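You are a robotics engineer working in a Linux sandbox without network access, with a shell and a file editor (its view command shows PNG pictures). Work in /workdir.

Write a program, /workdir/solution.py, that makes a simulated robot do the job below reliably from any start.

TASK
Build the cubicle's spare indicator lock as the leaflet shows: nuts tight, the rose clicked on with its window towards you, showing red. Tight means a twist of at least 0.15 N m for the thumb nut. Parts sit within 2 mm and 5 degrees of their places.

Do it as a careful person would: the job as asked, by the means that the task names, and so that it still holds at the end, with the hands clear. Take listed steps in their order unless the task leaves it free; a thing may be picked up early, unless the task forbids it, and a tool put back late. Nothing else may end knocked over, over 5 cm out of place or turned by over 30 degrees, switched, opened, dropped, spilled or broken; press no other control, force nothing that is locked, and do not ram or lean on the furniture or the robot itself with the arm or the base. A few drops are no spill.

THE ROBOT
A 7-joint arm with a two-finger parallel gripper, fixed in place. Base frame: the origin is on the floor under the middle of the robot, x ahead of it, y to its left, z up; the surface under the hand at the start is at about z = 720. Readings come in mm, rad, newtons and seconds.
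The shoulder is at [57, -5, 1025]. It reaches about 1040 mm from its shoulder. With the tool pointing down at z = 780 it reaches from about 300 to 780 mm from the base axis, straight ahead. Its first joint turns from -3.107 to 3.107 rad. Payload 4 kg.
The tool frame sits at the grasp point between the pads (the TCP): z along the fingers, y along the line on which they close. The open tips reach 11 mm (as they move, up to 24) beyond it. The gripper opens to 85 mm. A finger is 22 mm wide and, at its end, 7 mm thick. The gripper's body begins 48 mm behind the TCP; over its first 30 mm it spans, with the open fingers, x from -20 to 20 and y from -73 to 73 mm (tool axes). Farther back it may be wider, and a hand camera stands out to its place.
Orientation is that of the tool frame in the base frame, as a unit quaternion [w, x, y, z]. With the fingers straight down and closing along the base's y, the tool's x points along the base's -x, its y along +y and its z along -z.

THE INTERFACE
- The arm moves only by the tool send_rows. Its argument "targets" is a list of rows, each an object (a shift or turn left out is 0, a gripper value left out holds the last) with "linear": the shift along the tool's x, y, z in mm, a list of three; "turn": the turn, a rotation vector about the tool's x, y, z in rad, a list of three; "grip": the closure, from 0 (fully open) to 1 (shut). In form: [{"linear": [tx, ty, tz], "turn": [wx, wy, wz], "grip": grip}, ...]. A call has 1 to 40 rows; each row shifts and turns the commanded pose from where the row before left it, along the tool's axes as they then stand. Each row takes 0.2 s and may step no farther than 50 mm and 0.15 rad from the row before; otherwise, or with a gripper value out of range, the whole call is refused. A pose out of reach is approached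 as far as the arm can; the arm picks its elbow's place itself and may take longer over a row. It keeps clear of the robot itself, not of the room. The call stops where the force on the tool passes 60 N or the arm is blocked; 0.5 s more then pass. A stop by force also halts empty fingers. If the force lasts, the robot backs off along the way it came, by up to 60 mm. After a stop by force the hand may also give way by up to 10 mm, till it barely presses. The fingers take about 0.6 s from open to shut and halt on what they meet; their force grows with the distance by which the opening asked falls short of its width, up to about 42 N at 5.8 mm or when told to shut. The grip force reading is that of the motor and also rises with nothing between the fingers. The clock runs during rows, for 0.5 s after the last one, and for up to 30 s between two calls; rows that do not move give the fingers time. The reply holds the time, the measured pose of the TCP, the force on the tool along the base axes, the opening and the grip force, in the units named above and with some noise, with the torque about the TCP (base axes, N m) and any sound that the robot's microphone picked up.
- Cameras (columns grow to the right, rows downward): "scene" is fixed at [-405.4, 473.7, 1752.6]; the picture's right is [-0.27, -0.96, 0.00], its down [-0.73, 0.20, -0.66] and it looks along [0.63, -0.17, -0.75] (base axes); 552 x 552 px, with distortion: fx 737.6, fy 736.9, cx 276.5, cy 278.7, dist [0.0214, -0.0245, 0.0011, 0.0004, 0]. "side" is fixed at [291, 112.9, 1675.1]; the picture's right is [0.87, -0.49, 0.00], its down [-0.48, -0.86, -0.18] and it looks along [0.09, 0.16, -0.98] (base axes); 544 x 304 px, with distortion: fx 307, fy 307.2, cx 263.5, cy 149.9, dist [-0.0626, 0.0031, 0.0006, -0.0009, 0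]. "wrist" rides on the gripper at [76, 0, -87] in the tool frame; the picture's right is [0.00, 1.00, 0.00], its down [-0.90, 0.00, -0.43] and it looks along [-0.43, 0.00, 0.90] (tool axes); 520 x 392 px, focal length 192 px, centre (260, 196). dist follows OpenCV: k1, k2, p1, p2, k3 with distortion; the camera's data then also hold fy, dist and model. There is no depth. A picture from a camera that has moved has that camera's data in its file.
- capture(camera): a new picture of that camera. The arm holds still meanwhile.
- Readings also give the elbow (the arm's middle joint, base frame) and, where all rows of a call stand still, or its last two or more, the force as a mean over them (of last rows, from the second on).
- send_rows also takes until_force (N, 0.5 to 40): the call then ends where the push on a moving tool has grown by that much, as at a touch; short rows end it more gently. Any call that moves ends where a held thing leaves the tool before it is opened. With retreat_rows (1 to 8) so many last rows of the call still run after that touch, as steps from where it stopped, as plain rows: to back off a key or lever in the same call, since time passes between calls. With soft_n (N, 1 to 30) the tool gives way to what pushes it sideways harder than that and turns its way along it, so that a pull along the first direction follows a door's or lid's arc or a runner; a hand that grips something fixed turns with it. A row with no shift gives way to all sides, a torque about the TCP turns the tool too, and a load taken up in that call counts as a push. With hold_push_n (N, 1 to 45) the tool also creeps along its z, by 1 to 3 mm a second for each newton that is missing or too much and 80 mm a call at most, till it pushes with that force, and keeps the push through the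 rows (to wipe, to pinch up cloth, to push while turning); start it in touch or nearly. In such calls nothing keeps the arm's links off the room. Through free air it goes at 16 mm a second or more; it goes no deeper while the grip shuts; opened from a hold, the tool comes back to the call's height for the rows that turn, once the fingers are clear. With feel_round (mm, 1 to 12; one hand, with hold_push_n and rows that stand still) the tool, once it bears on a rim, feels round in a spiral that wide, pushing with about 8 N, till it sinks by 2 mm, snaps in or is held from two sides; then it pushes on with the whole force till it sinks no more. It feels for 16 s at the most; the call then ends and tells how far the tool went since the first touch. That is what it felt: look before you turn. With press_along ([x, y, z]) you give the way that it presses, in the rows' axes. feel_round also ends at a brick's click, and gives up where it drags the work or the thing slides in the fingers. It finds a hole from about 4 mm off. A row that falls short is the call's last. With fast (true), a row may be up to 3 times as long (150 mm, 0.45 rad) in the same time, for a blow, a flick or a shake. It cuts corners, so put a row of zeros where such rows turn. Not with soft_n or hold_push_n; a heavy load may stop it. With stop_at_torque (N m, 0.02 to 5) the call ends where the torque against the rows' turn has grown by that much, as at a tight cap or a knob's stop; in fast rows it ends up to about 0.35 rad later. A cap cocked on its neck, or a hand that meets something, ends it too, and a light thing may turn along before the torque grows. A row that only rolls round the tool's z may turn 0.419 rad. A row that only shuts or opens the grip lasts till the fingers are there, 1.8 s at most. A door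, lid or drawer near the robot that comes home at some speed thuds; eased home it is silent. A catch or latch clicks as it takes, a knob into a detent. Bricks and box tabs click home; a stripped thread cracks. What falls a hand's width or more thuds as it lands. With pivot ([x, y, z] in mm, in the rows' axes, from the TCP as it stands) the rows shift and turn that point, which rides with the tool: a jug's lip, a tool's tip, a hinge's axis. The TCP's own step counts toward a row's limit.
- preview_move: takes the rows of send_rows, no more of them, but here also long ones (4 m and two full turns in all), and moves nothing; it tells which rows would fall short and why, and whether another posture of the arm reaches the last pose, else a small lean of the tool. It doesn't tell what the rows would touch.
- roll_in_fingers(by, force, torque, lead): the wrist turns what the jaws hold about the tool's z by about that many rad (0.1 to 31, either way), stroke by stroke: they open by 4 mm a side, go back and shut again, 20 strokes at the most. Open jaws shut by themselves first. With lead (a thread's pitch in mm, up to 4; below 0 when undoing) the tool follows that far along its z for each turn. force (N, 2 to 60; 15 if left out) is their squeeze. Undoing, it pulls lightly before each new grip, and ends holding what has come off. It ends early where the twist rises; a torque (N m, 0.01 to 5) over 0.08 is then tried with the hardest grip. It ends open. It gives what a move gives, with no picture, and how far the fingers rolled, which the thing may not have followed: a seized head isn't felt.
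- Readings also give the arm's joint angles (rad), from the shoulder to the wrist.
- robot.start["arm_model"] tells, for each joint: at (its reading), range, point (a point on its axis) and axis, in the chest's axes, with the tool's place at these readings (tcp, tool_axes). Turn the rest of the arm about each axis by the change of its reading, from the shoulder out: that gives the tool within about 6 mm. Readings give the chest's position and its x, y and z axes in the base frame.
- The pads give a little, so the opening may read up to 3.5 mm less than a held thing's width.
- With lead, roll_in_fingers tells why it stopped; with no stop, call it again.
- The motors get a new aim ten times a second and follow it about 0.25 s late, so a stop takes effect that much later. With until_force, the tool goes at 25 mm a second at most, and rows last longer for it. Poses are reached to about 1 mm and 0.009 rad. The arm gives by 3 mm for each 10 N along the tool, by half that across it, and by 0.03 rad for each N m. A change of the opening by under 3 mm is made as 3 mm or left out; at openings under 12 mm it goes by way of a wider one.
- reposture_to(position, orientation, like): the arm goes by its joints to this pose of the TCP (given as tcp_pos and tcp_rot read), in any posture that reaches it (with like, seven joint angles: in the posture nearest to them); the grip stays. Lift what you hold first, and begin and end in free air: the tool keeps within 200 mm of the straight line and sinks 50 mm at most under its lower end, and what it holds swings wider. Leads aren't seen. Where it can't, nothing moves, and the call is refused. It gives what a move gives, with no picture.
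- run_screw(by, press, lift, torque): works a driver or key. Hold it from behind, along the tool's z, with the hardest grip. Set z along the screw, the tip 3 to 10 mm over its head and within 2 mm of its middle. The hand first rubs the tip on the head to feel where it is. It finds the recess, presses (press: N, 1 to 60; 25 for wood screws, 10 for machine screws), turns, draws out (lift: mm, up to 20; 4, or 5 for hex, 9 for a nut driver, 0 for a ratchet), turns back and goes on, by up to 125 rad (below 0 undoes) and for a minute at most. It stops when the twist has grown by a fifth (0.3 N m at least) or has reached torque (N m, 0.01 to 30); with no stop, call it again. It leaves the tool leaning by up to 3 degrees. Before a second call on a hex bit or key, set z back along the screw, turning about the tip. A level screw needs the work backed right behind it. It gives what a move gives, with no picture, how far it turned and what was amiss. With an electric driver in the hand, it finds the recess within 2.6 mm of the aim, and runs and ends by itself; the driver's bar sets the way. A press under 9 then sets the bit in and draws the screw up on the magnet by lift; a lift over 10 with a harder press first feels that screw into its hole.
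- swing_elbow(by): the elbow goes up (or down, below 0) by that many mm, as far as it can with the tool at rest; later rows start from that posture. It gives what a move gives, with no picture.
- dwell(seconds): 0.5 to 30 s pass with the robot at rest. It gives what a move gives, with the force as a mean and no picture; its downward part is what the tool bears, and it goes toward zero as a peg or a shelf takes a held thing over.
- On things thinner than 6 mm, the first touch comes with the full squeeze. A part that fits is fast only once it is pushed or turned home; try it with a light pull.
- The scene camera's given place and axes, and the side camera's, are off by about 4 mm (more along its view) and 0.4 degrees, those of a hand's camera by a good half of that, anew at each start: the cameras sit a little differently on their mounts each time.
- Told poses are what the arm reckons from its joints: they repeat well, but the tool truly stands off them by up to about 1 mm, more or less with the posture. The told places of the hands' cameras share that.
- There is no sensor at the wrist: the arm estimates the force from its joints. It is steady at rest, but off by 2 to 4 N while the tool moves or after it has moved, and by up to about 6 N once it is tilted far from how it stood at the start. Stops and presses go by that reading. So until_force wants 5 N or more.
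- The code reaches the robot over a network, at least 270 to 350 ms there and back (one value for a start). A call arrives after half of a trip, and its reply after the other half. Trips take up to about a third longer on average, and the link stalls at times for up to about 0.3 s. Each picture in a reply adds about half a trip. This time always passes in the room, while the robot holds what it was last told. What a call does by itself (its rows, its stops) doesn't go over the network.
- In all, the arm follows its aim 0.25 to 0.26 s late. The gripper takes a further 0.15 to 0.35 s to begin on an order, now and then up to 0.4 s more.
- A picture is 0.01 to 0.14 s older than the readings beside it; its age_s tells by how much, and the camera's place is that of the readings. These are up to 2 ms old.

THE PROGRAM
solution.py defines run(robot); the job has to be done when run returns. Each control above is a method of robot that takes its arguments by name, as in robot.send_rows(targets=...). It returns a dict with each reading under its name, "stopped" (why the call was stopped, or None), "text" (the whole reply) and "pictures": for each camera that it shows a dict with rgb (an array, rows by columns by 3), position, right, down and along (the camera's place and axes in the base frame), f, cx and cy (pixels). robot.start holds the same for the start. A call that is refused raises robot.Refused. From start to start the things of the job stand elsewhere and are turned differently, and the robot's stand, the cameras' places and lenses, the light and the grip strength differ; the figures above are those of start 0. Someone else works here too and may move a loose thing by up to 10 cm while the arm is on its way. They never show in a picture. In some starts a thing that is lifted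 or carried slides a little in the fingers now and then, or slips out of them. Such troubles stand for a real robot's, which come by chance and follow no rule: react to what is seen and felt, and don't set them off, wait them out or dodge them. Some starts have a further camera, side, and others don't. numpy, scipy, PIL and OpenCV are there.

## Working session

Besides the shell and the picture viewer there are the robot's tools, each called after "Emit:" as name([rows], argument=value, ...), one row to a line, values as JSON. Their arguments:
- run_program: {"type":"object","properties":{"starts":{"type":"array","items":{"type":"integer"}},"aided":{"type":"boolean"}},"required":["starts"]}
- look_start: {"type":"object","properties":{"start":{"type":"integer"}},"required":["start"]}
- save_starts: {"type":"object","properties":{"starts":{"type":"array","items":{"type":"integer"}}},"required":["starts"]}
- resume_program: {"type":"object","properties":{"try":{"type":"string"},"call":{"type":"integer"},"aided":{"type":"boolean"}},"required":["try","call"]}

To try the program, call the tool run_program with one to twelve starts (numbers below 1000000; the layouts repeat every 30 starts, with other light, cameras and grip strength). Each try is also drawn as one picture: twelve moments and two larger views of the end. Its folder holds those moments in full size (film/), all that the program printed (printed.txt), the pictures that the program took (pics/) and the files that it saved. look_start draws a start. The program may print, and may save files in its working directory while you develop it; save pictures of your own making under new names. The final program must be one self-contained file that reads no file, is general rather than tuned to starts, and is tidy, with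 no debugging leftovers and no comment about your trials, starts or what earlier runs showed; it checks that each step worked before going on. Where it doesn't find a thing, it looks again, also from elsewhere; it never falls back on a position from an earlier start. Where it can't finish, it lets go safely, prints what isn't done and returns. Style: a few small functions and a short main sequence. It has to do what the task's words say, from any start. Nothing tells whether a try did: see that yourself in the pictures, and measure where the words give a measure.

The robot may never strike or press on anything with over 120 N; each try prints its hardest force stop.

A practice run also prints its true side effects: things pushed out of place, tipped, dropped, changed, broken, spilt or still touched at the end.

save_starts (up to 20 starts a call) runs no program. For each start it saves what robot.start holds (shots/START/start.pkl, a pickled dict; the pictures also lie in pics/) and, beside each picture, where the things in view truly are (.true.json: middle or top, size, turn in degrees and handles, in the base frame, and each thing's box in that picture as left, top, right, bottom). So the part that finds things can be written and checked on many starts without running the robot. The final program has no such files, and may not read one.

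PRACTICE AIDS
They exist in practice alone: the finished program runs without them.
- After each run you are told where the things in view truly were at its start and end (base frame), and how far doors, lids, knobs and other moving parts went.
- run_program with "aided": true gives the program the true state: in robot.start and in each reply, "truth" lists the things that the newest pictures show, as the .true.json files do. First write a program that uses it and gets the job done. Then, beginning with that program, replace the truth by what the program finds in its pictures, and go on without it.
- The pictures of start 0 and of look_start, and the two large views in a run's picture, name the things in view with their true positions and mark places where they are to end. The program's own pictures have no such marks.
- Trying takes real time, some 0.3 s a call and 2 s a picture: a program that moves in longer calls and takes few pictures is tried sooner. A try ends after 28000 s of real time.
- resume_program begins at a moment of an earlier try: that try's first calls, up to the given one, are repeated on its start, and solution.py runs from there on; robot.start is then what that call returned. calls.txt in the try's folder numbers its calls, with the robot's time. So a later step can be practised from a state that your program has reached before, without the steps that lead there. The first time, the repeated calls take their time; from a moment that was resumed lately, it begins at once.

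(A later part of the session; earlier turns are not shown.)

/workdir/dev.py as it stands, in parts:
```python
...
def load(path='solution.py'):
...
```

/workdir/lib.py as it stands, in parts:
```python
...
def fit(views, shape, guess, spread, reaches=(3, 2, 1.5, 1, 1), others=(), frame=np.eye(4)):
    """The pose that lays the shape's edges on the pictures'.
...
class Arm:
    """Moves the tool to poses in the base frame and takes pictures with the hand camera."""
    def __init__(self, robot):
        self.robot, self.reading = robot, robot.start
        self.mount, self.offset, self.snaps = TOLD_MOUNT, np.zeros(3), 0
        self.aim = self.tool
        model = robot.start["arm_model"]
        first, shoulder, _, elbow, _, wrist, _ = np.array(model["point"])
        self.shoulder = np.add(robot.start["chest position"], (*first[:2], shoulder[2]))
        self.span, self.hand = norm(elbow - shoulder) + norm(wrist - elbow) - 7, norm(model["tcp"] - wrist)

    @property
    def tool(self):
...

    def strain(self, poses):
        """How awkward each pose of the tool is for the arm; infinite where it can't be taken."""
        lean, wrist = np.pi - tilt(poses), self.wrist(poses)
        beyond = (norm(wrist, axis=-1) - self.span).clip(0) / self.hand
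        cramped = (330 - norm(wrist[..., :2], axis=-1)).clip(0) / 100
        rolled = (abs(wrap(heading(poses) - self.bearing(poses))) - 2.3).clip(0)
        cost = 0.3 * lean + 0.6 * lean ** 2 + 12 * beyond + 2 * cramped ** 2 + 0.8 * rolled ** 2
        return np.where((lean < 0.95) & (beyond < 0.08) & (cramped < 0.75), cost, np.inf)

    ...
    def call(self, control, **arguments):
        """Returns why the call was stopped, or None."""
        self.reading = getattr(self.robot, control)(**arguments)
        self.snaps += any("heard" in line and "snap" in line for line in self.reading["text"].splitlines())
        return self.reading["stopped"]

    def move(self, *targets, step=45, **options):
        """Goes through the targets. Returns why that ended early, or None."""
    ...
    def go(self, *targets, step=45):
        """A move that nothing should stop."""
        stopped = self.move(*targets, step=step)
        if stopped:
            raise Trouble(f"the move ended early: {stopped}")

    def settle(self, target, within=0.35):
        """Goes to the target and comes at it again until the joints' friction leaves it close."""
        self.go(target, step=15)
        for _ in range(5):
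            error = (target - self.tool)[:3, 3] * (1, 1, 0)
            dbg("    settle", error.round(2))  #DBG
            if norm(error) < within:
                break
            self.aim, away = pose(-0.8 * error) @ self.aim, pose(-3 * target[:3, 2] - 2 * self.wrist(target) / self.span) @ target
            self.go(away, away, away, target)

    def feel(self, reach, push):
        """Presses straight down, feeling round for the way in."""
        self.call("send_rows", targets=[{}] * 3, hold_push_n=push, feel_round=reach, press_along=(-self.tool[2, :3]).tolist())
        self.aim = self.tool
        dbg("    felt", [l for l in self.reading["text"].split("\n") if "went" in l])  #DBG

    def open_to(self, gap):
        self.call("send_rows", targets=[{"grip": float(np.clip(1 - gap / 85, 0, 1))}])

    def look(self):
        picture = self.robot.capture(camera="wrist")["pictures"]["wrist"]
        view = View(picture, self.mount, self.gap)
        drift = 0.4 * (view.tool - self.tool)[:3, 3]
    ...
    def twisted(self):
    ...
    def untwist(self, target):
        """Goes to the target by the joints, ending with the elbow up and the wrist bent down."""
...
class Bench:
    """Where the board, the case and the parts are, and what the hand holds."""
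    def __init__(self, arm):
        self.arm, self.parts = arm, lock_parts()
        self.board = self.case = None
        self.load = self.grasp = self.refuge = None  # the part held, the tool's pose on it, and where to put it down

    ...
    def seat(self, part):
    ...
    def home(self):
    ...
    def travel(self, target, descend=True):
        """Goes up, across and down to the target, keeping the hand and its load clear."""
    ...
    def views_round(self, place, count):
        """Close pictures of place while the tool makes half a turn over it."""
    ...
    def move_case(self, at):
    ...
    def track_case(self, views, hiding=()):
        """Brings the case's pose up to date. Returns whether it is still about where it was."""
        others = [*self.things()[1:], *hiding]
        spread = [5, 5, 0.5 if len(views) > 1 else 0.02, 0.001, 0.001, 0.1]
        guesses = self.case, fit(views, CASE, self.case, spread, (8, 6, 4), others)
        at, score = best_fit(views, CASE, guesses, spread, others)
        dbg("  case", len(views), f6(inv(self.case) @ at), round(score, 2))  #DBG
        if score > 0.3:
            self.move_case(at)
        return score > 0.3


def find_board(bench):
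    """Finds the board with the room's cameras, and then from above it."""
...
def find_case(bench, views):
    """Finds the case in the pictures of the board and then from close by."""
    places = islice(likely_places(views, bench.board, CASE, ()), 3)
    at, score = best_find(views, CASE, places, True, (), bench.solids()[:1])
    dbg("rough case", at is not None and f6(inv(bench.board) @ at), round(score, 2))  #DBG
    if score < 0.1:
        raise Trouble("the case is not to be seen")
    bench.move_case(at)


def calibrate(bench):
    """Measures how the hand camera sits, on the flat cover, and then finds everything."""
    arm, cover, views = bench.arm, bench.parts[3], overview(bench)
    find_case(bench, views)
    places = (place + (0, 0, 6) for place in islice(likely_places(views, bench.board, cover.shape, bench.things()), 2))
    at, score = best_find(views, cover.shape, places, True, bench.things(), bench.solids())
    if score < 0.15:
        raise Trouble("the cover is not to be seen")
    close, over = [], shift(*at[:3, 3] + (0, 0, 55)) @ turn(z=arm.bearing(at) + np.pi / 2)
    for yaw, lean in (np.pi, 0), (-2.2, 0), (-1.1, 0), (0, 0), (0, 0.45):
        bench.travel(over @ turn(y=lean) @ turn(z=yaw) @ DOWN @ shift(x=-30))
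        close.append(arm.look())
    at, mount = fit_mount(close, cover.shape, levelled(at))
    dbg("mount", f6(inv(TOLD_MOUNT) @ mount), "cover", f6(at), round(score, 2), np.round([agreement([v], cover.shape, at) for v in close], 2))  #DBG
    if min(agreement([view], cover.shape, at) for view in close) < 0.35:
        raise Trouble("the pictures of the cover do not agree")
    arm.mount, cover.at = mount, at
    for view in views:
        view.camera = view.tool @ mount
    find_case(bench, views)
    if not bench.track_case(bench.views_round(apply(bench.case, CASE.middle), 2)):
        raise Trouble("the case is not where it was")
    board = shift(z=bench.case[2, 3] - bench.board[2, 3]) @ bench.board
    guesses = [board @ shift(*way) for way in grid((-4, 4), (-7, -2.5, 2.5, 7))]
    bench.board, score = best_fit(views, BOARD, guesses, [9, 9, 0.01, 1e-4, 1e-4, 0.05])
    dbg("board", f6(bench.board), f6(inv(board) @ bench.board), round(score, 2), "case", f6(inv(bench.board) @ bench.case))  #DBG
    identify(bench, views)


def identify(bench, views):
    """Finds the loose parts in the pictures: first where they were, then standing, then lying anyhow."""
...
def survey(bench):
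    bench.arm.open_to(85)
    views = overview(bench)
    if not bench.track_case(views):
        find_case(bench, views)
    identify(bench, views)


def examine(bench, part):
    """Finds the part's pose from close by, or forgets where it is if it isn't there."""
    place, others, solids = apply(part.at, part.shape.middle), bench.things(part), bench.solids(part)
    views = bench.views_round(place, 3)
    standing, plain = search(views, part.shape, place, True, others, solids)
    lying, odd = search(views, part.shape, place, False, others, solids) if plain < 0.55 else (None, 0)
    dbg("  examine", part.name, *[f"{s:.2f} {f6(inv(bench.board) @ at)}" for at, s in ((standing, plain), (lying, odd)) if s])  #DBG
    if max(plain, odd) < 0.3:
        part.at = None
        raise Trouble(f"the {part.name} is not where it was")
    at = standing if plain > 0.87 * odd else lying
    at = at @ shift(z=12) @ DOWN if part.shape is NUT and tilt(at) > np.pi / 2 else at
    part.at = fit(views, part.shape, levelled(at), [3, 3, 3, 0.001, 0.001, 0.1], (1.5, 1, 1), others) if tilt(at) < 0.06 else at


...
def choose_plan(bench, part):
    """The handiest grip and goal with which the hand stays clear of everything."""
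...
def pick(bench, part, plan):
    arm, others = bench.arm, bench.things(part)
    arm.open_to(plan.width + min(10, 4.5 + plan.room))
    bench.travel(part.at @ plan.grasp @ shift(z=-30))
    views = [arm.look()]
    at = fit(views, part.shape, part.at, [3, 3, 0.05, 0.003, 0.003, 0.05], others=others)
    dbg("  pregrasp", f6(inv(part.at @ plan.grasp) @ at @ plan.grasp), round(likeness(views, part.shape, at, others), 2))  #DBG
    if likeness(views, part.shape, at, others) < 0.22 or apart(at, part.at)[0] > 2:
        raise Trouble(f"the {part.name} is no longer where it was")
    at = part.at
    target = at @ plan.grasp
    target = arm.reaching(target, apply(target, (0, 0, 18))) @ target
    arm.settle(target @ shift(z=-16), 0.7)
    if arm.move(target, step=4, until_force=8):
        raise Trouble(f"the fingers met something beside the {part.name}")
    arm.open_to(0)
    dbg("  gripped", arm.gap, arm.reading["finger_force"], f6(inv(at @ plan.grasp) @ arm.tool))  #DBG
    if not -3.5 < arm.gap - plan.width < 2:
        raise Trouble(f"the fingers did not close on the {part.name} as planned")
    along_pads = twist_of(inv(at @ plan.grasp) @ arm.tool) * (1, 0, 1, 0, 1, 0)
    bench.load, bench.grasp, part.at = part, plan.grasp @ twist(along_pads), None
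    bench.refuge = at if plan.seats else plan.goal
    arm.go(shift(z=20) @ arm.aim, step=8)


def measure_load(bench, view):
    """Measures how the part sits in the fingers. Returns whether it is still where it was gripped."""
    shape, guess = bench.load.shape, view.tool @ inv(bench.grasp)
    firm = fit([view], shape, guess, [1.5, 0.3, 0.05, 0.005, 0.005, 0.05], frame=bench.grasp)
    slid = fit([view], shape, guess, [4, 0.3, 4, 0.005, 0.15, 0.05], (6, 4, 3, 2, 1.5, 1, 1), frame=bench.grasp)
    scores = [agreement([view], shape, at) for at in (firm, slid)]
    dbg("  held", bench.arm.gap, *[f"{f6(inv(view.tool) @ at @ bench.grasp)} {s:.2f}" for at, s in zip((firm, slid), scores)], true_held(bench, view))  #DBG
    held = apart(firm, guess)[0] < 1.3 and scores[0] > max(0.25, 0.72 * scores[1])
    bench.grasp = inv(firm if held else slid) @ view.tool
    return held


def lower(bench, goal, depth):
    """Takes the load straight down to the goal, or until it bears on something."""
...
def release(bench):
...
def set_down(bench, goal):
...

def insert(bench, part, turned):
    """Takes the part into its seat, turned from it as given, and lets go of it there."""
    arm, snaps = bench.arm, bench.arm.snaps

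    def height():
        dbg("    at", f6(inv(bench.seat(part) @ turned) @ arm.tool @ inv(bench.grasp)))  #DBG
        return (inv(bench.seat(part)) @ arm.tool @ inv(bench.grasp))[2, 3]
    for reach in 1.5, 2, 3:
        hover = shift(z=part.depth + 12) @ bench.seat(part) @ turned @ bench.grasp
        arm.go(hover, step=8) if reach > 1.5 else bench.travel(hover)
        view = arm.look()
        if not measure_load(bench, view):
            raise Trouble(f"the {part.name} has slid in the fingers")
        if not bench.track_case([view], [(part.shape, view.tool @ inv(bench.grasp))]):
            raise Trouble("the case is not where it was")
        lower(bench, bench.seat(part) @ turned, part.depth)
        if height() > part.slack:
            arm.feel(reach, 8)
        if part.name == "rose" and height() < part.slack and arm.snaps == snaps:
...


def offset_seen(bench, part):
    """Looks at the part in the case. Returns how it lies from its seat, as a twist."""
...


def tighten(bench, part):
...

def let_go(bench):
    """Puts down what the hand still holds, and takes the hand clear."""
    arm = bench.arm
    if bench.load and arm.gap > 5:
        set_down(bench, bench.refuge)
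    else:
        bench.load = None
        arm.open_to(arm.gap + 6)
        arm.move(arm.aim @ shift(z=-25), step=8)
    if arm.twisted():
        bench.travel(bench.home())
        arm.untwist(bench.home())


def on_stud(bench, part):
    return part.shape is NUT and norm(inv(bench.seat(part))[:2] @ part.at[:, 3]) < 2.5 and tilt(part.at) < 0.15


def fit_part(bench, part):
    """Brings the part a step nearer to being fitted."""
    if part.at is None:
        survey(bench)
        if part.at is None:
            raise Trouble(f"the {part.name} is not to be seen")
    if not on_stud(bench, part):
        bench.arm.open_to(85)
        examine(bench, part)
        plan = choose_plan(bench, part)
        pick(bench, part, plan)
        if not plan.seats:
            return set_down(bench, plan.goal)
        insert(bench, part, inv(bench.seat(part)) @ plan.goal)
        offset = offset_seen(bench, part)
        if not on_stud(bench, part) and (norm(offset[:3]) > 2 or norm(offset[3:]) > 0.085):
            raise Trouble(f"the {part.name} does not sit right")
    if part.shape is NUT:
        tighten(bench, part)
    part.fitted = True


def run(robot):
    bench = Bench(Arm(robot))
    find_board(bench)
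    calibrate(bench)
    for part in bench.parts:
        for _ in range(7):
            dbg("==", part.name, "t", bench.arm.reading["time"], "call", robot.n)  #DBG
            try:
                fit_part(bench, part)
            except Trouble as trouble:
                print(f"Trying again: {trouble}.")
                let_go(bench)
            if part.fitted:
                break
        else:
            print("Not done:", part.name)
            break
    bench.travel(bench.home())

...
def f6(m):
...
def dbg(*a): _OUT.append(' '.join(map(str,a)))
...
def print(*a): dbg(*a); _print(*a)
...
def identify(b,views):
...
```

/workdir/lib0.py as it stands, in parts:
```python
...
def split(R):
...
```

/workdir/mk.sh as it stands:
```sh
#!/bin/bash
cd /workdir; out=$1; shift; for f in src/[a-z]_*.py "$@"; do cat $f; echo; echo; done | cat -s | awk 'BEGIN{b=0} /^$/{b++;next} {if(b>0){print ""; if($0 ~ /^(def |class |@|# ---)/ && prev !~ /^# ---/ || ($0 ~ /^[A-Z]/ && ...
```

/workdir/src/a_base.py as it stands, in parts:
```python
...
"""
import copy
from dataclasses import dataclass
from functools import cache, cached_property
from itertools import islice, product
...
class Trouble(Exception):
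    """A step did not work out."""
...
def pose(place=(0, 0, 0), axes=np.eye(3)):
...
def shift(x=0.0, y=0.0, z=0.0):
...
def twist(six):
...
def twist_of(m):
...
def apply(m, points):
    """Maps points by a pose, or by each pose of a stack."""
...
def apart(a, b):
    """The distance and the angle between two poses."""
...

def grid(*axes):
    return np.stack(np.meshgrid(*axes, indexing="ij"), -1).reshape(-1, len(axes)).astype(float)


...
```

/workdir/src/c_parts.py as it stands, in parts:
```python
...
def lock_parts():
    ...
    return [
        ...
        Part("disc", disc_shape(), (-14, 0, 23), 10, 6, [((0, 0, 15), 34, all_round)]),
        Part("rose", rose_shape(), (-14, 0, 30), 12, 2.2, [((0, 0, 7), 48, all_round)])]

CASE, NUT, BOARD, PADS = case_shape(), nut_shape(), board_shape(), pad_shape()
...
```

```bash
cd /workdir; python3 - <<'E'
import re
def sub(path,a,b):
    s=open(path).read(); assert s.count(a)==1,(path,a,s.count(a)); open(path,'w').write(s.replace(a,b))
f='src/f_arm.py'
sub(f,'''        self.span, self.hand = norm(elbow - shoulder) + norm(wrist - elbow) - 7, norm(model["tcp"] - wrist)
''','''        self.upper, self.fore, self.hand = norm(elbow - shoulder), norm(wrist - elbow), norm(model["tcp"] - wrist)
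        self.span = self.upper + self.fore - 7
''')
sub(f,'''    def strain(self, poses):''','''    def bend(self, poses):
        """The angle between the forearm and the tool at each pose, with the elbow up."""
        wrist = self.wrist(poses)
        far, out = norm(wrist, axis=-1), norm(wrist[..., :2], axis=-1)
        corner = np.arccos(((far ** 2 + self.fore ** 2 - self.upper ** 2) / (2 * far * self.fore)).clip(-1, 1))
        pitch = np.arctan2(wrist[..., 2], out) - corner
        outward = (poses[..., :2, 2] * wrist[..., :2]).sum(-1) / out
        return np.arccos((np.cos(pitch) * outward + np.sin(pitch) * poses[..., 2, 2]).clip(-1, 1))

    def strain(self, poses):''')
sub(f,'''        return np.where((lean < 0.95) & (beyond < 0.08) & (cramped < 0.75), cost, np.inf)''',
'''        return np.where((lean < 0.95) & (beyond < 0.08) & (cramped < 0.75) & (self.bend(poses) < 1.9), cost, np.inf)''')
sub(f,'''        self.reading = getattr(self.robot, control)(**arguments)
''','''        try:
            self.reading = getattr(self.robot, control)(**arguments)
        except self.robot.Refused as refusal:
            raise Trouble(f"{control} was refused: {refusal}") from refusal
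''')
sub(f,'''            raise Trouble(f"the move ended early: {stopped}")

    def settle''','''            raise Trouble(f"the move ended early: {stopped}")
        if np.greater(apart(self.aim, self.tool), (2.5, 0.025)).any():
            dbg("    resync", f6(inv(self.aim) @ self.tool))  #DBG
            self.aim = self.tool

    def settle''')
s=open(f).read()
a=s.index('    def settle'); b=s.index('    def open_to')
s=s[:a]+'''    def settle(self, target, within=0.35):
        """Goes to the target and comes at it again until the joints' friction leaves it close."""
        away = pose(-3 * target[:3, 2] - 2 * self.wrist(target) / self.span) @ target
        self.go(target, step=15)
        for turns in range(8):
            error = (target - self.tool)[:3, 3]
            dbg("    settle", error.round(2))  #DBG
            if norm(error * (1, 1, 0.4)) < within + 0.04 * turns:
                break
            self.aim = pose(-error * max(0.4, 0.85 / (1 + turns))) @ self.aim
            self.go(away, away, away, target)

    def press(self, push, **options):
        """Presses straight down, and eases off again."""
        stopped = self.call("send_rows", targets=[{}] * 8, hold_push_n=push, press_along=(-self.tool[2, :3]).tolist(), **options)
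        dbg("    pressed", push, options, self.reading["force"], stopped, [l for l in self.reading["text"].split("\\n") if "went" in l])  #DBG
        give = 0.3 * max(0, self.reading["force"][2] - 4) * (not stopped)
        self.aim = shift(z=-give) @ self.tool
        self.move(self.tool, step=3)
        dbg("    eased", self.reading["force"], f6(inv(self.aim) @ self.tool))  #DBG

'''+s[b:]
open(f,'w').write(s)

f='src/g_bench.py'
sub(f,'''        self.board = self.case = None
''','''        self.board, self.case, self.case_lost = None, None, False
''')
sub(f,'''        """Brings the case's pose up to date. Returns whether it is still about where it was."""
''','''        """Brings the case's pose up to date, if it is still about where it was."""
''')
sub(f,'''        if score > 0.3:
            self.move_case(at)
        return score > 0.3
''','''        self.case_lost = score < 0.3
        if self.case_lost:
            raise Trouble("the case is not where it was")
        self.move_case(at if len(views) > 1 else blend(self.case, at))
''')
sub(f,'''    bench.move_case(at)


def calibrate''','''    bench.move_case(at)


def calibrate''')
sub(f,'''    if not bench.track_case(bench.views_round(apply(bench.case, CASE.middle), 2)):
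        raise Trouble("the case is not where it was")
''','''    bench.track_case(bench.views_round(apply(bench.case, CASE.middle), 2))
''')
sub(f,'''    if not bench.track_case(views):
        find_case(bench, views)
    identify(bench, views)
''','''    try:
        bench.track_case(views)
    except Trouble:
        find_case(bench, views)
    bench.track_case(bench.views_round(apply(bench.case, CASE.middle), 2))
    identify(bench, views)
''')
sub(f,'''        part.at = None
        raise Trouble(f"the {part.name} is not where it was")''','''        part.at, part.decoys = None, (*part.decoys, place)
        raise Trouble(f"the {part.name} is not where it was")''')
sub('src/a_base.py','''def grid(''','''def blend(known, seen):
    """A pose part of the way to what a single picture shows, or all the way if that is clearly different."""
    return known @ twist(twist_of(inv(known) @ seen) * np.clip(apart(known, seen)[0] - 1, 0.4, 1))


def grid(''')
sub('src/c_parts.py','(-14, 0, 30), 12, 2.2,','(-14, 0, 30), 12, 3.2,')

f='src/i_steps.py'
sub(f,'''    at = fit(views, part.shape, part.at, [3, 3, 0.05, 0.003, 0.003, 0.05], others=others)
''','''    at = fit(views, part.shape, part.at, [3, 3, 0.05, 0.003, 0.003, 0.05], others=others, frame=plan.grasp)
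''')
sub(f,'''apart(at, part.at)[0] > 2:''','''apart(at @ plan.grasp, part.at @ plan.grasp)[0] > 2:''')
sub(f,'''    bench.grasp = inv(firm if held else slid) @ view.tool''','''    bench.grasp = inv(blend(guess, firm) if held else slid) @ view.tool''')
s=open(f).read()
a=s.index('def insert'); b=s.index('def offset_seen')
s=s[:a]+'''def click_on(arm):
    """Presses the load home. Returns whether it was heard to click."""
    snaps = arm.snaps
    for options in {}, {"feel_round": 3}:
        if arm.snaps == snaps:
            arm.press(30, **options)
    return arm.snaps > snaps


def insert(bench, part, turned):
    """Takes the part into its seat, turned from it as given, and lets go of it there."""
    arm = bench.arm

    def height():
        dbg("    at", f6(inv(bench.seat(part) @ turned) @ arm.tool @ inv(bench.grasp)))  #DBG
        return (inv(bench.seat(part)) @ arm.tool @ inv(bench.grasp))[2, 3]
    for reach in 1.5, 2, 3:
        hover = shift(z=part.depth + 12) @ bench.seat(part) @ turned @ bench.grasp
        arm.go(hover, step=8) if reach > 1.5 else bench.travel(hover)
        view = arm.look()
        if not measure_load(bench, view):
            raise Trouble(f"the {part.name} has slid in the fingers")
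        bench.track_case([view], [(part.shape, view.tool @ inv(bench.grasp))])
        lower(bench, bench.seat(part) @ turned, part.depth)
        if height() > part.slack:
            arm.press(8, feel_round=reach)
        if height() < part.slack and (part.name != "rose" or click_on(arm)):
            return release(bench)
    raise Trouble(f"the {part.name} does not go in")


'''+s[b:]
a=s.index('def let_go'); b=s.index('def on_stud')
s=s[:a]+'''def let_go(bench):
    """Puts down what the hand still holds, and takes the hand clear."""
    arm = bench.arm
    for _ in range(2):
        with suppress(Trouble):
            if bench.load and arm.gap > 5:
                set_down(bench, bench.refuge)
    with suppress(Trouble):
        bench.load = None
        arm.open_to(arm.gap + 5)
        arm.go(shift(z=25) @ arm.aim, step=8)
        if arm.twisted() and bench.board is not None:
            bench.travel(bench.home())
            arm.untwist(bench.home())


'''+s[b:]
a=s.index('def fit_part')
s=s[:a]+'''def fit_part(bench, part):
    """Brings the part a step nearer to being fitted. Returns whether it now is."""
    if part.at is None or bench.case_lost:
        survey(bench)
        if part.at is None:
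            part.decoys = ()
            raise Trouble(f"the {part.name} is not to be seen")
    if not on_stud(bench, part):
        bench.arm.open_to(85)
        examine(bench, part)
        plan = choose_plan(bench, part)
        pick(bench, part, plan)
        if not plan.seats:
            set_down(bench, plan.goal)
            return False
        insert(bench, part, inv(bench.seat(part)) @ plan.goal)
        offset = offset_seen(bench, part)
        if not on_stud(bench, part) and (norm(offset[:3]) > 2 or norm(offset[3:]) > 0.085):
            raise Trouble(f"the {part.name} does not sit right")
    if part.shape is NUT:
        tighten(bench, part)
    part.fitted = True
    return True


def find_things(bench):
    find_board(bench)
    calibrate(bench)
    return True


def persist(tries, step, bench, *arguments):
    """Repeats a step until it is done. Returns whether it is."""
    for _ in range(tries):
        dbg("==", [a.name for a in arguments], "t", bench.arm.reading["time"], "call", bench.arm.robot.n)  #DBG
        try:
            if step(bench, *arguments):
                return True
        except Trouble as trouble:
            print(f"Trouble: {trouble}.")
            let_go(bench)
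    return False


def run(robot):
    bench = Bench(Arm(robot))
    if persist(4, find_things, bench):
        all(persist(10, fit_part, bench, part) for part in bench.parts)
        with suppress(Trouble):
            bench.travel(bench.home())
    missing = [part.name for part in bench.parts if not part.fitted]
    print(f"Not fitted: {', '.join(missing)}." if missing else "The lock is assembled.")
'''
open(f,'w').write(s)
sub('src/a_base.py','import copy\n','import copy\nfrom contextlib import suppress\n')
E
cat > mkresume.py <<'E'
"""usage: mkresume.py RUN CALL : state after the last capture at or before CALL -> state.py"""
import sys,pickle,base64,glob
import numpy as np
L=pickle.load(open(glob.glob(f'runs/{sys.argv[1]}*/log.pkl')[0],'rb')); n=int(sys.argv[2])
r=[r for r in L if r['n']>=n][0]
st=pickle.load(open(glob.glob('shots/*/start.pkl')[0],'rb'))
d=dict(mount=r['mount'].tolist(),board=r['board'].tolist(),case=r['case'].tolist(),parts={k:(None if a is None else a.tolist(),f) for k,(a,f) in r['parts'].items()},model=st['arm_model'])
open('state.py','w').write(f'''STATE={d!r}
def find_things(b):
    b.arm.mount=np.array(STATE['mount']); b.board=np.array(STATE['board']); b.case=np.array(STATE['case'])
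    for p in b.parts:
        a,p.fitted=STATE['parts'][p.name]; p.at=None if a is None else np.array(a)
    return True
_fp=fit_part
def fit_part(b,p): return p.fitted or _fp(b,p)
_ai=Arm.__init__
def _ai2(self,robot):
    robot.start.setdefault('arm_model',STATE['model']); _ai(self,robot)
Arm.__init__=_ai2
''')
print(r['n'],r['tag'],{k:f for k,(a,f) in r['parts'].items()})
E
./mk.sh lib.py tail.py; python3 mkresume.py 013_start33 343; sed -n 338,350p runs/013_start33/calls.txt; python3 - <<'E'
import pickle,glob
for f in glob.glob('shots/*/start.pkl')[:3]:
    s=pickle.load(open(f,'rb')); print(s['arm_model']['point'],s['chest position'])
E
```

```text
343 ['look', 'view', 'views_round', 'offset_seen', 'fit_part'] {'click block': True, 'crank hub': True, 'latch bar': True, 'cover': True, 'left nut': True, 'right nut': True, 'disc': False, 'rose': False}
338 1123.2 s send_rows
339 1125.0 s send_rows
340 1126.5 s send_rows
341 1126.8 s capture
342 1132.6 s send_rows
343 1132.9 s capture
344 1135.0 s send_rows
345 1137.2 s send_rows
346 1137.5 s capture
347 1141.0 s send_rows
348 1141.4 s capture
349 1145.0 s send_rows
350 1145.3 s capture
[[60.0, 0.0, -128.4], [63.3, -4.3, 0.0], [140.0, 46.1, 189.4], [208.4, 106.0, 379.2], [342.5, 253.0, 316.9], [412.8, 325.6, 285.1], [412.7, 325.8, 117.6]] [-0.0, 0.1, 1024.8]
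[[60.0, 0.0, -128.4], [60.8, -5.3, 0.0], [169.1, 4.3, 180.2], [272.7, 25.2, 362.2], [416.0, 165.2, 304.3], [490.5, 234.1, 274.0], [490.4, 234.3, 106.5]] [-0.1, 0.2, 1024.7]
[[60.0, 0.0, -128.4], [60.9, -5.3, 0.0], [176.9, 8.6, 175.1], [294.7, 34.0, 347.7], [458.4, -78.5, 284.3], [540.3, -138.1, 253.3], [540.1, -137.9, 85.8]] [0.1, -0.2, 1024.7]
```

```bash
cd /workdir; echo "STATE['parts']['disc']=(STATE['parts']['disc'][0],True)" >> state.py; ./mk.sh solution.py tail.py state.py; python3 -c "
import dev; S=dev.load(); print('ok')"
```

```text
ok
```

Emit:
resume_program(try="013_start33", call=342, aided=true)

```text
start 33: the program ran to its end; ended at 1200 s after 33 calls; force stops 0; side effects: none; picture: runs/014_start33/film.png
truly, at the start (base frame, mm): click block middle [278.0, 378.0, 732.0], turned -68.0 degrees; crank hub middle [230.0, 416.0, 727.0], turned 102.0 degrees; sliding latch bar middle [447.0, 468.0, 736.0], turned 118.0 degrees; cover plate middle [474.0, 283.0, 739.0], turned -45.0 degrees; red and blue indicator disc middle [684.0, 161.0, 738.0], turned -55.0 degrees; thumb nut middle [325.0, 326.0, 730.0], turned 131.0 degrees; thumb nut middle [488.0, 187.0, 735.0], turned -13.0 degrees; window rose middle [683.0, 313.0, 736.0], turned -134.0 degrees
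truly, at the end (base frame, mm): click block middle [539.0, 395.0, 749.0], turned -45.0 degrees; crank hub middle [556.0, 377.0, 752.0], turned -44.0 degrees; sliding latch bar middle [588.0, 345.0, 750.0], turned -44.0 degrees; cover plate middle [563.0, 372.0, 759.0], turned -45.0 degrees; red and blue indicator disc middle [552.0, 381.0, 761.0], turned -45.0 degrees; thumb nut middle [611.0, 345.0, 765.0], turned -43.0 degrees; thumb nut middle [513.0, 397.0, 765.0], turned -79.0 degrees; window rose middle [553.0, 381.0, 766.0], turned -45.0 degrees; lock case middle [562.0, 371.0, 750.0], turned -45.0 degrees; green work board middle [527.0, 336.0, 730.0], turned -45.0 degrees; lock leaflet middle [688.0, 512.0, 853.0], turned -46.0 degrees
The lock is assembled.
real 67 cpu 5 pics 7
```

```bash
cd /workdir; cat runs/014_start33/dbg.txt
```

```text
== [] t 1132.6 call 0
== ['click block'] t 1132.6 call 0
== ['crank hub'] t 1132.6 call 0
== ['latch bar'] t 1132.6 call 0
== ['cover'] t 1132.6 call 0
== ['left nut'] t 1132.6 call 0
== ['right nut'] t 1132.6 call 0
== ['disc'] t 1132.6 call 0
== ['rose'] t 1132.6 call 0
  examine rose 0.63 [127.2, 94.5, 0.2, -0.0, 0.0, -88.7]
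  plan rose cost 0.04 seats True room 4.4 w 48 grasp [ 0.   0.  25.1] lean 0 tool lean/roll [[0.0, -130.0], [0.0, -53.0]]
  pregrasp [0.3, -0.2, -0.0, 0.0, -0.0, -0.2] 0.64
    settle [ 0.81 -0.77 -0.64]
    settle [0.51 0.93 0.96]
    settle [0.11 0.53 0.86]
  gripped 47.3 42.5 [0.4, 0.1, -0.1, -0.1, 0.1, 0.0]
  held 47.3 [0.2, -0.0, 0.0, -0.0, 0.1, -0.8] 0.63 [0.0, -0.0, 0.3, -0.0, -0.0, -0.7] 0.63 true [1.0, 0.6, -1.0] T0
  case 1 [-0.1, 0.0, 0.0, -0.1, -0.0, -0.0] 0.54
    settle [ 0.11 -0.74  0.08]
    settle [-0.49  0.06  0.08]
    settle [-0.99 -0.04 -0.52]
    settle [0.11 0.06 0.38]
  lowered [0.1, 0.5, 1.9, -0.0, -0.1, 0.0] [2.0, -0.6, 6.5] False
    at [0.1, 0.5, 1.9, -0.0, -0.1, 0.0]
    at [0.1, 0.5, 1.9, -0.0, -0.1, 0.0]
   !call 24 send_rows 1179.8 [553.8, 381.1, 781.2] 47.3  ['heard: snap']
    pressed 30 {} [-8.7, -6.5, 29.0] None []
    eased [-4.8, -3.3, 18.9] [0.1, 0.1, 0.0, -0.0, -0.0, 0.0]
    resync [-0.9, 0.7, 12.1, -0.5, -0.4, 0.5]
  case 2 [0.0, 0.1, 0.3, -0.2, -0.0, 0.1] 0.59
  sits rose [-0.1, 0.6, 0.2, 0.1, 0.4, -0.8] 0.72 0.72
The lock is assembled.
```

View /workdir/runs/014_start33/film.png

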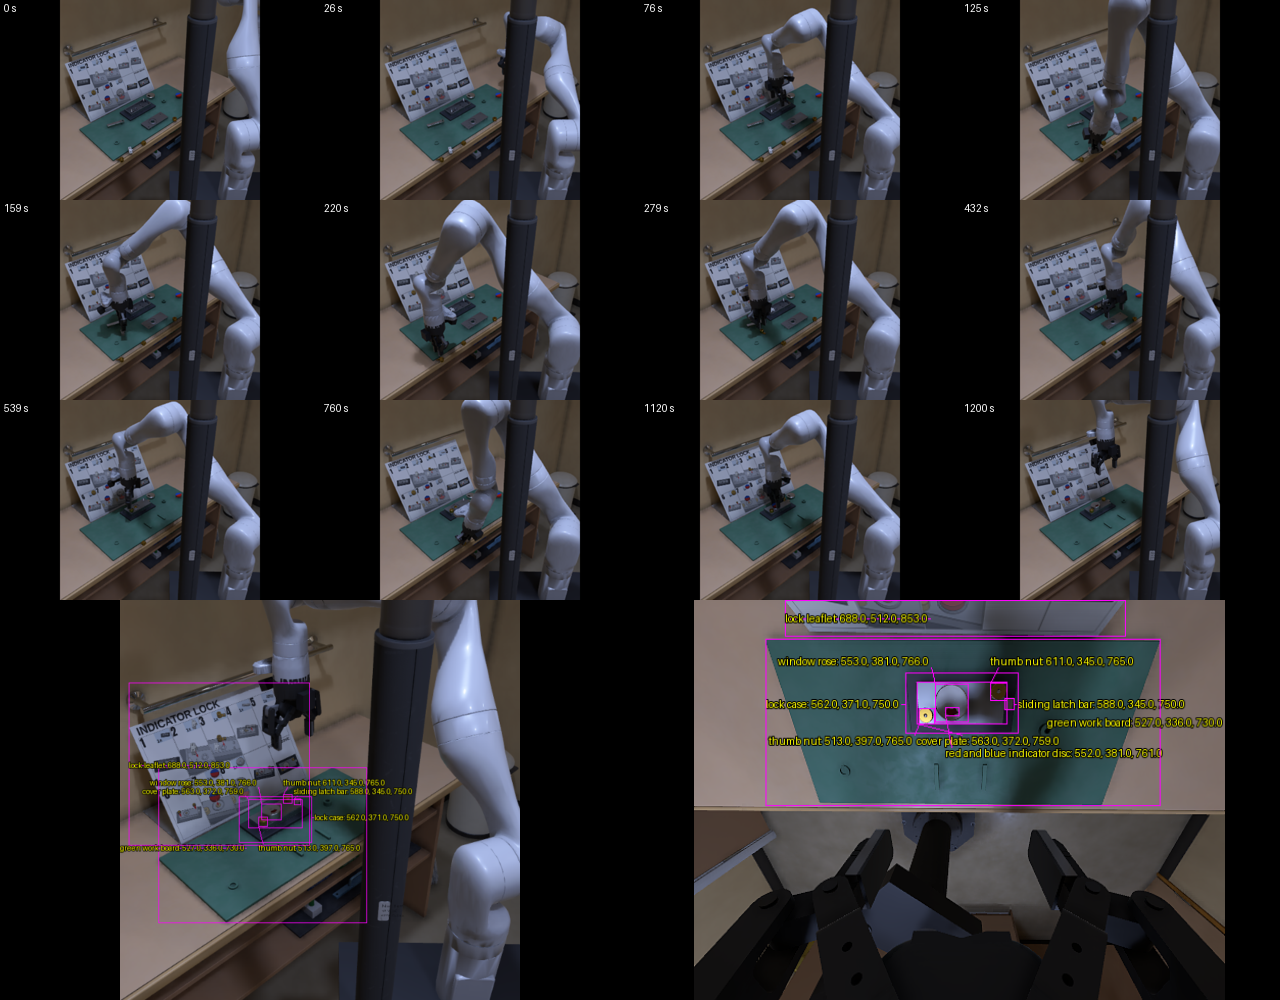

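```bash
cd /workdir; sed -i 's/give = 0.3 \* max(0, self.reading\["force"\]\[2\] - 4)/give = 0.62 * max(0, self.reading["force"][2] - 2)/' src/f_arm.py; grep -n "give =" src/f_arm.py; ./mk.sh lib.py tail.py; cp lib.py solution.py
```

```text
123:        give = 0.62 * max(0, self.reading["force"][2] - 2) * (not stopped)
```

Emit:
run_program(starts=[47,82,36,31,50,32], aided=true)

```text
start 47: the program ran to its end; ended at 1086 s after 330 calls; force stops 0; side effects: none; picture: runs/015_start47/film.png
truly, at the start (base frame, mm): click block middle [380.0, 284.0, 733.0], turned 126.0 degrees; crank hub middle [273.0, 439.0, 738.0], turned 49.0 degrees; sliding latch bar middle [409.0, 459.0, 736.0], turned -92.0 degrees; cover plate middle [474.0, 283.0, 739.0], turned -45.0 degrees; red and blue indicator disc middle [626.0, 257.0, 738.0], turned 20.0 degrees; thumb nut middle [513.0, 187.0, 735.0], turned -141.0 degrees; thumb nut middle [636.0, 105.0, 735.0], turned -166.0 degrees; window rose middle [665.0, 178.0, 736.0], turned -41.0 degrees; green work board middle [527.0, 336.0, 730.0], turned -45.0 degrees; lock case middle [562.0, 371.0, 750.0], turned -45.0 degrees
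truly, at the end (base frame, mm): click block middle [539.0, 395.0, 749.0], turned -45.0 degrees; crank hub middle [557.0, 377.0, 752.0], turned -45.0 degrees; sliding latch bar middle [589.0, 345.0, 750.0], turned -45.0 degrees; cover plate middle [562.0, 372.0, 759.0], turned -45.0 degrees; red and blue indicator disc middle [552.0, 382.0, 761.0], turned -45.0 degrees; thumb nut middle [611.0, 345.0, 765.0], turned 95.0 degrees; thumb nut middle [513.0, 398.0, 765.0], turned -117.0 degrees; window rose middle [552.0, 382.0, 766.0], turned -45.0 degrees; lock case middle [562.0, 371.0, 750.0], turned -45.0 degrees; green work board middle [527.0, 336.0, 730.0], turned -45.0 degrees; lock leaflet middle [693.0, 502.0, 853.0], turned -45.0 degrees
The lock is assembled.
real 1081 cpu 109 pics 84

start 82: the program ran to its end; ended at 843 s after 320 calls; force stops 0; side effects: none; picture: runs/015_start82/film.png
truly, at the start (base frame, mm): click block middle [366.0, 546.0, 735.0], turned -36.0 degrees; crank hub middle [360.0, 476.0, 738.0], turned -106.0 degrees; sliding latch bar middle [456.0, 511.0, 736.0], turned -34.0 degrees; cover plate middle [544.0, 354.0, 739.0], turned -45.0 degrees; red and blue indicator disc middle [697.0, 172.0, 738.0], turned 180.0 degrees; thumb nut middle [677.0, 283.0, 735.0], turned -66.0 degrees; thumb nut middle [631.0, 301.0, 735.0], turned 82.0 degrees; window rose middle [753.0, 364.0, 736.0], turned 167.0 degrees; green work board middle [598.0, 407.0, 730.0], turned -45.0 degrees; lock case middle [633.0, 442.0, 750.0], turned -45.0 degrees
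truly, at the end (base frame, mm): click block middle [608.0, 464.0, 749.0], turned -46.0 degrees; crank hub middle [625.0, 446.0, 752.0], turned -47.0 degrees; sliding latch bar middle [657.0, 412.0, 750.0], turned -46.0 degrees; cover plate middle [545.0, 354.0, 739.0], turned -45.0 degrees; red and blue indicator disc middle [697.0, 172.0, 738.0], turned 180.0 degrees; thumb nut middle [678.0, 283.0, 735.0], turned -66.0 degrees; thumb nut middle [631.0, 302.0, 735.0], turned 82.0 degrees; window rose middle [754.0, 365.0, 736.0], turned 167.0 degrees; lock case middle [631.0, 440.0, 750.0], turned -46.0 degrees; green work board middle [598.0, 407.0, 730.0], turned -45.0 degrees; lock leaflet middle [756.0, 587.0, 853.0], turned -45.0 degrees
Trouble: the move ended early: stopped in row 4: the held thing left the tool; the commanded pose is now the measured one.
Trouble: the latch bar does not sit right.
Trouble: the latch bar does not sit right.
Trouble: the latch bar does not sit right.
Trouble: the move ended early: stopped in row 3: the held thing left the tool; the commanded pose is now the measured one.
Trouble: there is no way to grip the latch bar.
Trouble: there is no way to grip the latch bar.
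Trouble: there is no way to grip the latch bar.
Trouble: there is no way to grip the latch bar.
Trouble: there is no way to grip the latch bar.
Not fitted: latch bar, cover, left nut, right nut, disc, rose.
real 819 cpu 184 pics 88

start 36: the program ran to its end; ended at 1264 s after 424 calls; force stops 0; side effects: none; picture: runs/015_start36/film.png
truly, at the start (base frame, mm): click block middle [247.0, 411.0, 735.0], turned 109.0 degrees; crank hub middle [321.0, 254.0, 727.0], turned -34.0 degrees; sliding latch bar middle [352.0, 506.0, 736.0], turned -86.0 degrees; cover plate middle [368.0, 318.0, 739.0], turned -45.0 degrees; red and blue indicator disc middle [401.0, 210.0, 738.0], turned 58.0 degrees; thumb nut middle [195.0, 416.0, 735.0], turned -132.0 degrees; thumb nut middle [448.0, 255.0, 735.0], turned 101.0 degrees; window rose middle [593.0, 336.0, 736.0], turned -47.0 degrees
truly, at the end (base frame, mm): click block middle [433.0, 430.0, 749.0], turned -45.0 degrees; crank hub middle [451.0, 412.0, 752.0], turned -45.0 degrees; sliding latch bar middle [483.0, 380.0, 750.0], turned -45.0 degrees; cover plate middle [457.0, 407.0, 759.0], turned -45.0 degrees; red and blue indicator disc middle [446.0, 417.0, 761.0], turned -45.0 degrees; thumb nut middle [407.0, 433.0, 765.0], turned 60.0 degrees; thumb nut middle [505.0, 380.0, 765.0], turned 67.0 degrees; window rose middle [447.0, 417.0, 766.0], turned -46.0 degrees; lock case middle [456.0, 407.0, 750.0], turned -45.0 degrees; green work board middle [421.0, 371.0, 730.0], turned -45.0 degrees; lock leaflet middle [587.0, 537.0, 853.0], turned -45.0 degrees
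Trouble: the left nut is not where it was.
Trouble: the move ended early: stopped in row 7: the held thing left the tool; the commanded pose is now the measured one.
Trouble: the rose has slid in the fingers.
The lock is assembled.
real 1197 cpu 116 pics 116

start 31: the program ran to its end; ended at 1263 s after 420 calls; force stops 0; side effects: none; picture: runs/015_start31/film.png
truly, at the start (base frame, mm): click block middle [382.0, 496.0, 735.0], turned -109.0 degrees; crank hub middle [320.0, 623.0, 738.0], turned -11.0 degrees; sliding latch bar middle [424.0, 636.0, 736.0], turned -35.0 degrees; cover plate middle [474.0, 424.0, 739.0], turned -45.0 degrees; red and blue indicator disc middle [633.0, 318.0, 738.0], turned 173.0 degrees; thumb nut middle [670.0, 287.0, 735.0], turned -43.0 degrees; thumb nut middle [557.0, 267.0, 735.0], turned -133.0 degrees; window rose middle [740.0, 382.0, 736.0], turned 45.0 degrees; green work board middle [527.0, 477.0, 730.0], turned -45.0 degrees; lock case middle [562.0, 513.0, 750.0], turned -45.0 degrees
truly, at the end (base frame, mm): click block middle [539.0, 536.0, 749.0], turned -45.0 degrees; crank hub middle [556.0, 518.0, 752.0], turned -45.0 degrees; sliding latch bar middle [588.0, 486.0, 750.0], turned -45.0 degrees; cover plate middle [562.0, 513.0, 759.0], turned -45.0 degrees; red and blue indicator disc middle [552.0, 523.0, 761.0], turned -46.0 degrees; thumb nut middle [513.0, 539.0, 765.0], turned 84.0 degrees; thumb nut middle [611.0, 487.0, 765.0], turned 85.0 degrees; window rose middle [553.0, 523.0, 766.0], turned -45.0 degrees; lock case middle [562.0, 513.0, 750.0], turned -45.0 degrees; green work board middle [527.0, 477.0, 730.0], turned -45.0 degrees; lock leaflet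 middle [693.0, 643.0, 853.0], turned -45.0 degrees
Trouble: the crank hub has slid in the fingers.
Trouble: the case is not where it was.
Trouble: the move ended early: stopped in row 7: the held thing left the tool; the commanded pose is now the measured one.
The lock is assembled.
real 1204 cpu 116 pics 114

start 50: the program ran to its end; ended at 565 s after 216 calls; force stops 0; side effects: il nut0 on the floor; picture: runs/015_start50/film.png
truly, at the start (base frame, mm): click block middle [155.0, 531.0, 726.0], turned 133.0 degrees; crank hub middle [109.0, 401.0, 729.0], turned -9.0 degrees; sliding latch bar middle [295.0, 431.0, 736.0], turned 20.0 degrees; cover plate middle [332.0, 283.0, 739.0], turned -45.0 degrees; red and blue indicator disc middle [489.0, 43.0, 738.0], turned 79.0 degrees; thumb nut middle [347.0, 173.0, 731.0], turned 115.0 degrees; thumb nut middle [450.0, 166.0, 735.0], turned 89.0 degrees; window rose middle [492.0, 233.0, 736.0], turned 78.0 degrees; green work board middle [385.0, 336.0, 730.0], turned -45.0 degrees; lock case middle [421.0, 371.0, 750.0], turned -45.0 degrees
truly, at the end (base frame, mm): click block middle [398.0, 395.0, 749.0], turned -45.0 degrees; crank hub middle [109.0, 401.0, 729.0], turned -9.0 degrees; sliding latch bar middle [295.0, 431.0, 736.0], turned 20.0 degrees; cover plate middle [332.0, 283.0, 739.0], turned -45.0 degrees; red and blue indicator disc middle [489.0, 43.0, 738.0], turned 79.0 degrees; thumb nut middle [-166.0, 442.0, 6.0], turned -173.0 degrees; thumb nut middle [450.0, 166.0, 735.0], turned 89.0 degrees; window rose middle [492.0, 233.0, 736.0], turned 78.0 degrees; lock case middle [421.0, 371.0, 750.0], turned -45.0 degrees; green work board middle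 [385.0, 336.0, 730.0], turned -45.0 degrees; lock leaflet middle [551.0, 502.0, 853.0], turned -45.0 degrees
Trouble: there is no way to grip the crank hub.
Trouble: there is no way to grip the crank hub.
Trouble: there is no way to grip the crank hub.
Trouble: there is no way to grip the crank hub.
Trouble: there is no way to grip the crank hub.
Trouble: the fingers did not close on the crank hub as planned.
Trouble: the crank hub is not where it was.
Trouble: the crank hub is not where it was.
Trouble: the crank hub is not to be seen.
Trouble: the crank hub is not where it was.
Not fitted: crank hub, latch bar, cover, left nut, right nut, disc, rose.
real 512 cpu 181 pics 81

start 32: the program ran to its end; ended at 24 s after 13 calls; force stops 0; side effects: none; picture: runs/015_start32/film.png
truly, at the start (base frame, mm): click block middle [314.0, 416.0, 735.0], turned 49.0 degrees; crank hub middle [372.0, 330.0, 738.0], turned 157.0 degrees; sliding latch bar middle [387.0, 405.0, 736.0], turned 132.0 degrees; cover plate middle [474.0, 283.0, 739.0], turned -45.0 degrees; red and blue indicator disc middle [434.0, 232.0, 729.0], turned 54.0 degrees; thumb nut middle [561.0, 275.0, 735.0], turned 125.0 degrees; thumb nut middle [677.0, 175.0, 735.0], turned -130.0 degrees; window rose middle [630.0, 51.0, 734.0], turned -13.0 degrees
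truly, at the end (base frame, mm): click block middle [314.0, 416.0, 735.0], turned 49.0 degrees; crank hub middle [372.0, 330.0, 738.0], turned 157.0 degrees; sliding latch bar middle [387.0, 405.0, 736.0], turned 132.0 degrees; cover plate middle [474.0, 283.0, 739.0], turned -45.0 degrees; red and blue indicator disc middle [434.0, 232.0, 729.0], turned 54.0 degrees; thumb nut middle [561.0, 275.0, 735.0], turned 125.0 degrees; thumb nut middle [677.0, 175.0, 735.0], turned -130.0 degrees; window rose middle [630.0, 51.0, 734.0], turned -13.0 degrees; lock case middle [562.0, 371.0, 750.0], turned -45.0 degrees; green work board middle [527.0, 336.0, 730.0], turned -45.0 degrees; lock leaflet middle [693.0, 502.0, 853.0], turned -45.0 degrees
Trouble: the move ended early: out of reach.
Trouble: the move ended early: out of reach.
Trouble: the move ended early: out of reach.
Trouble: the move ended early: out of reach.
Not fitted: click block, crank hub, latch bar, cover, left nut, right nut, disc, rose.
real 16 cpu 3 pics 0
```

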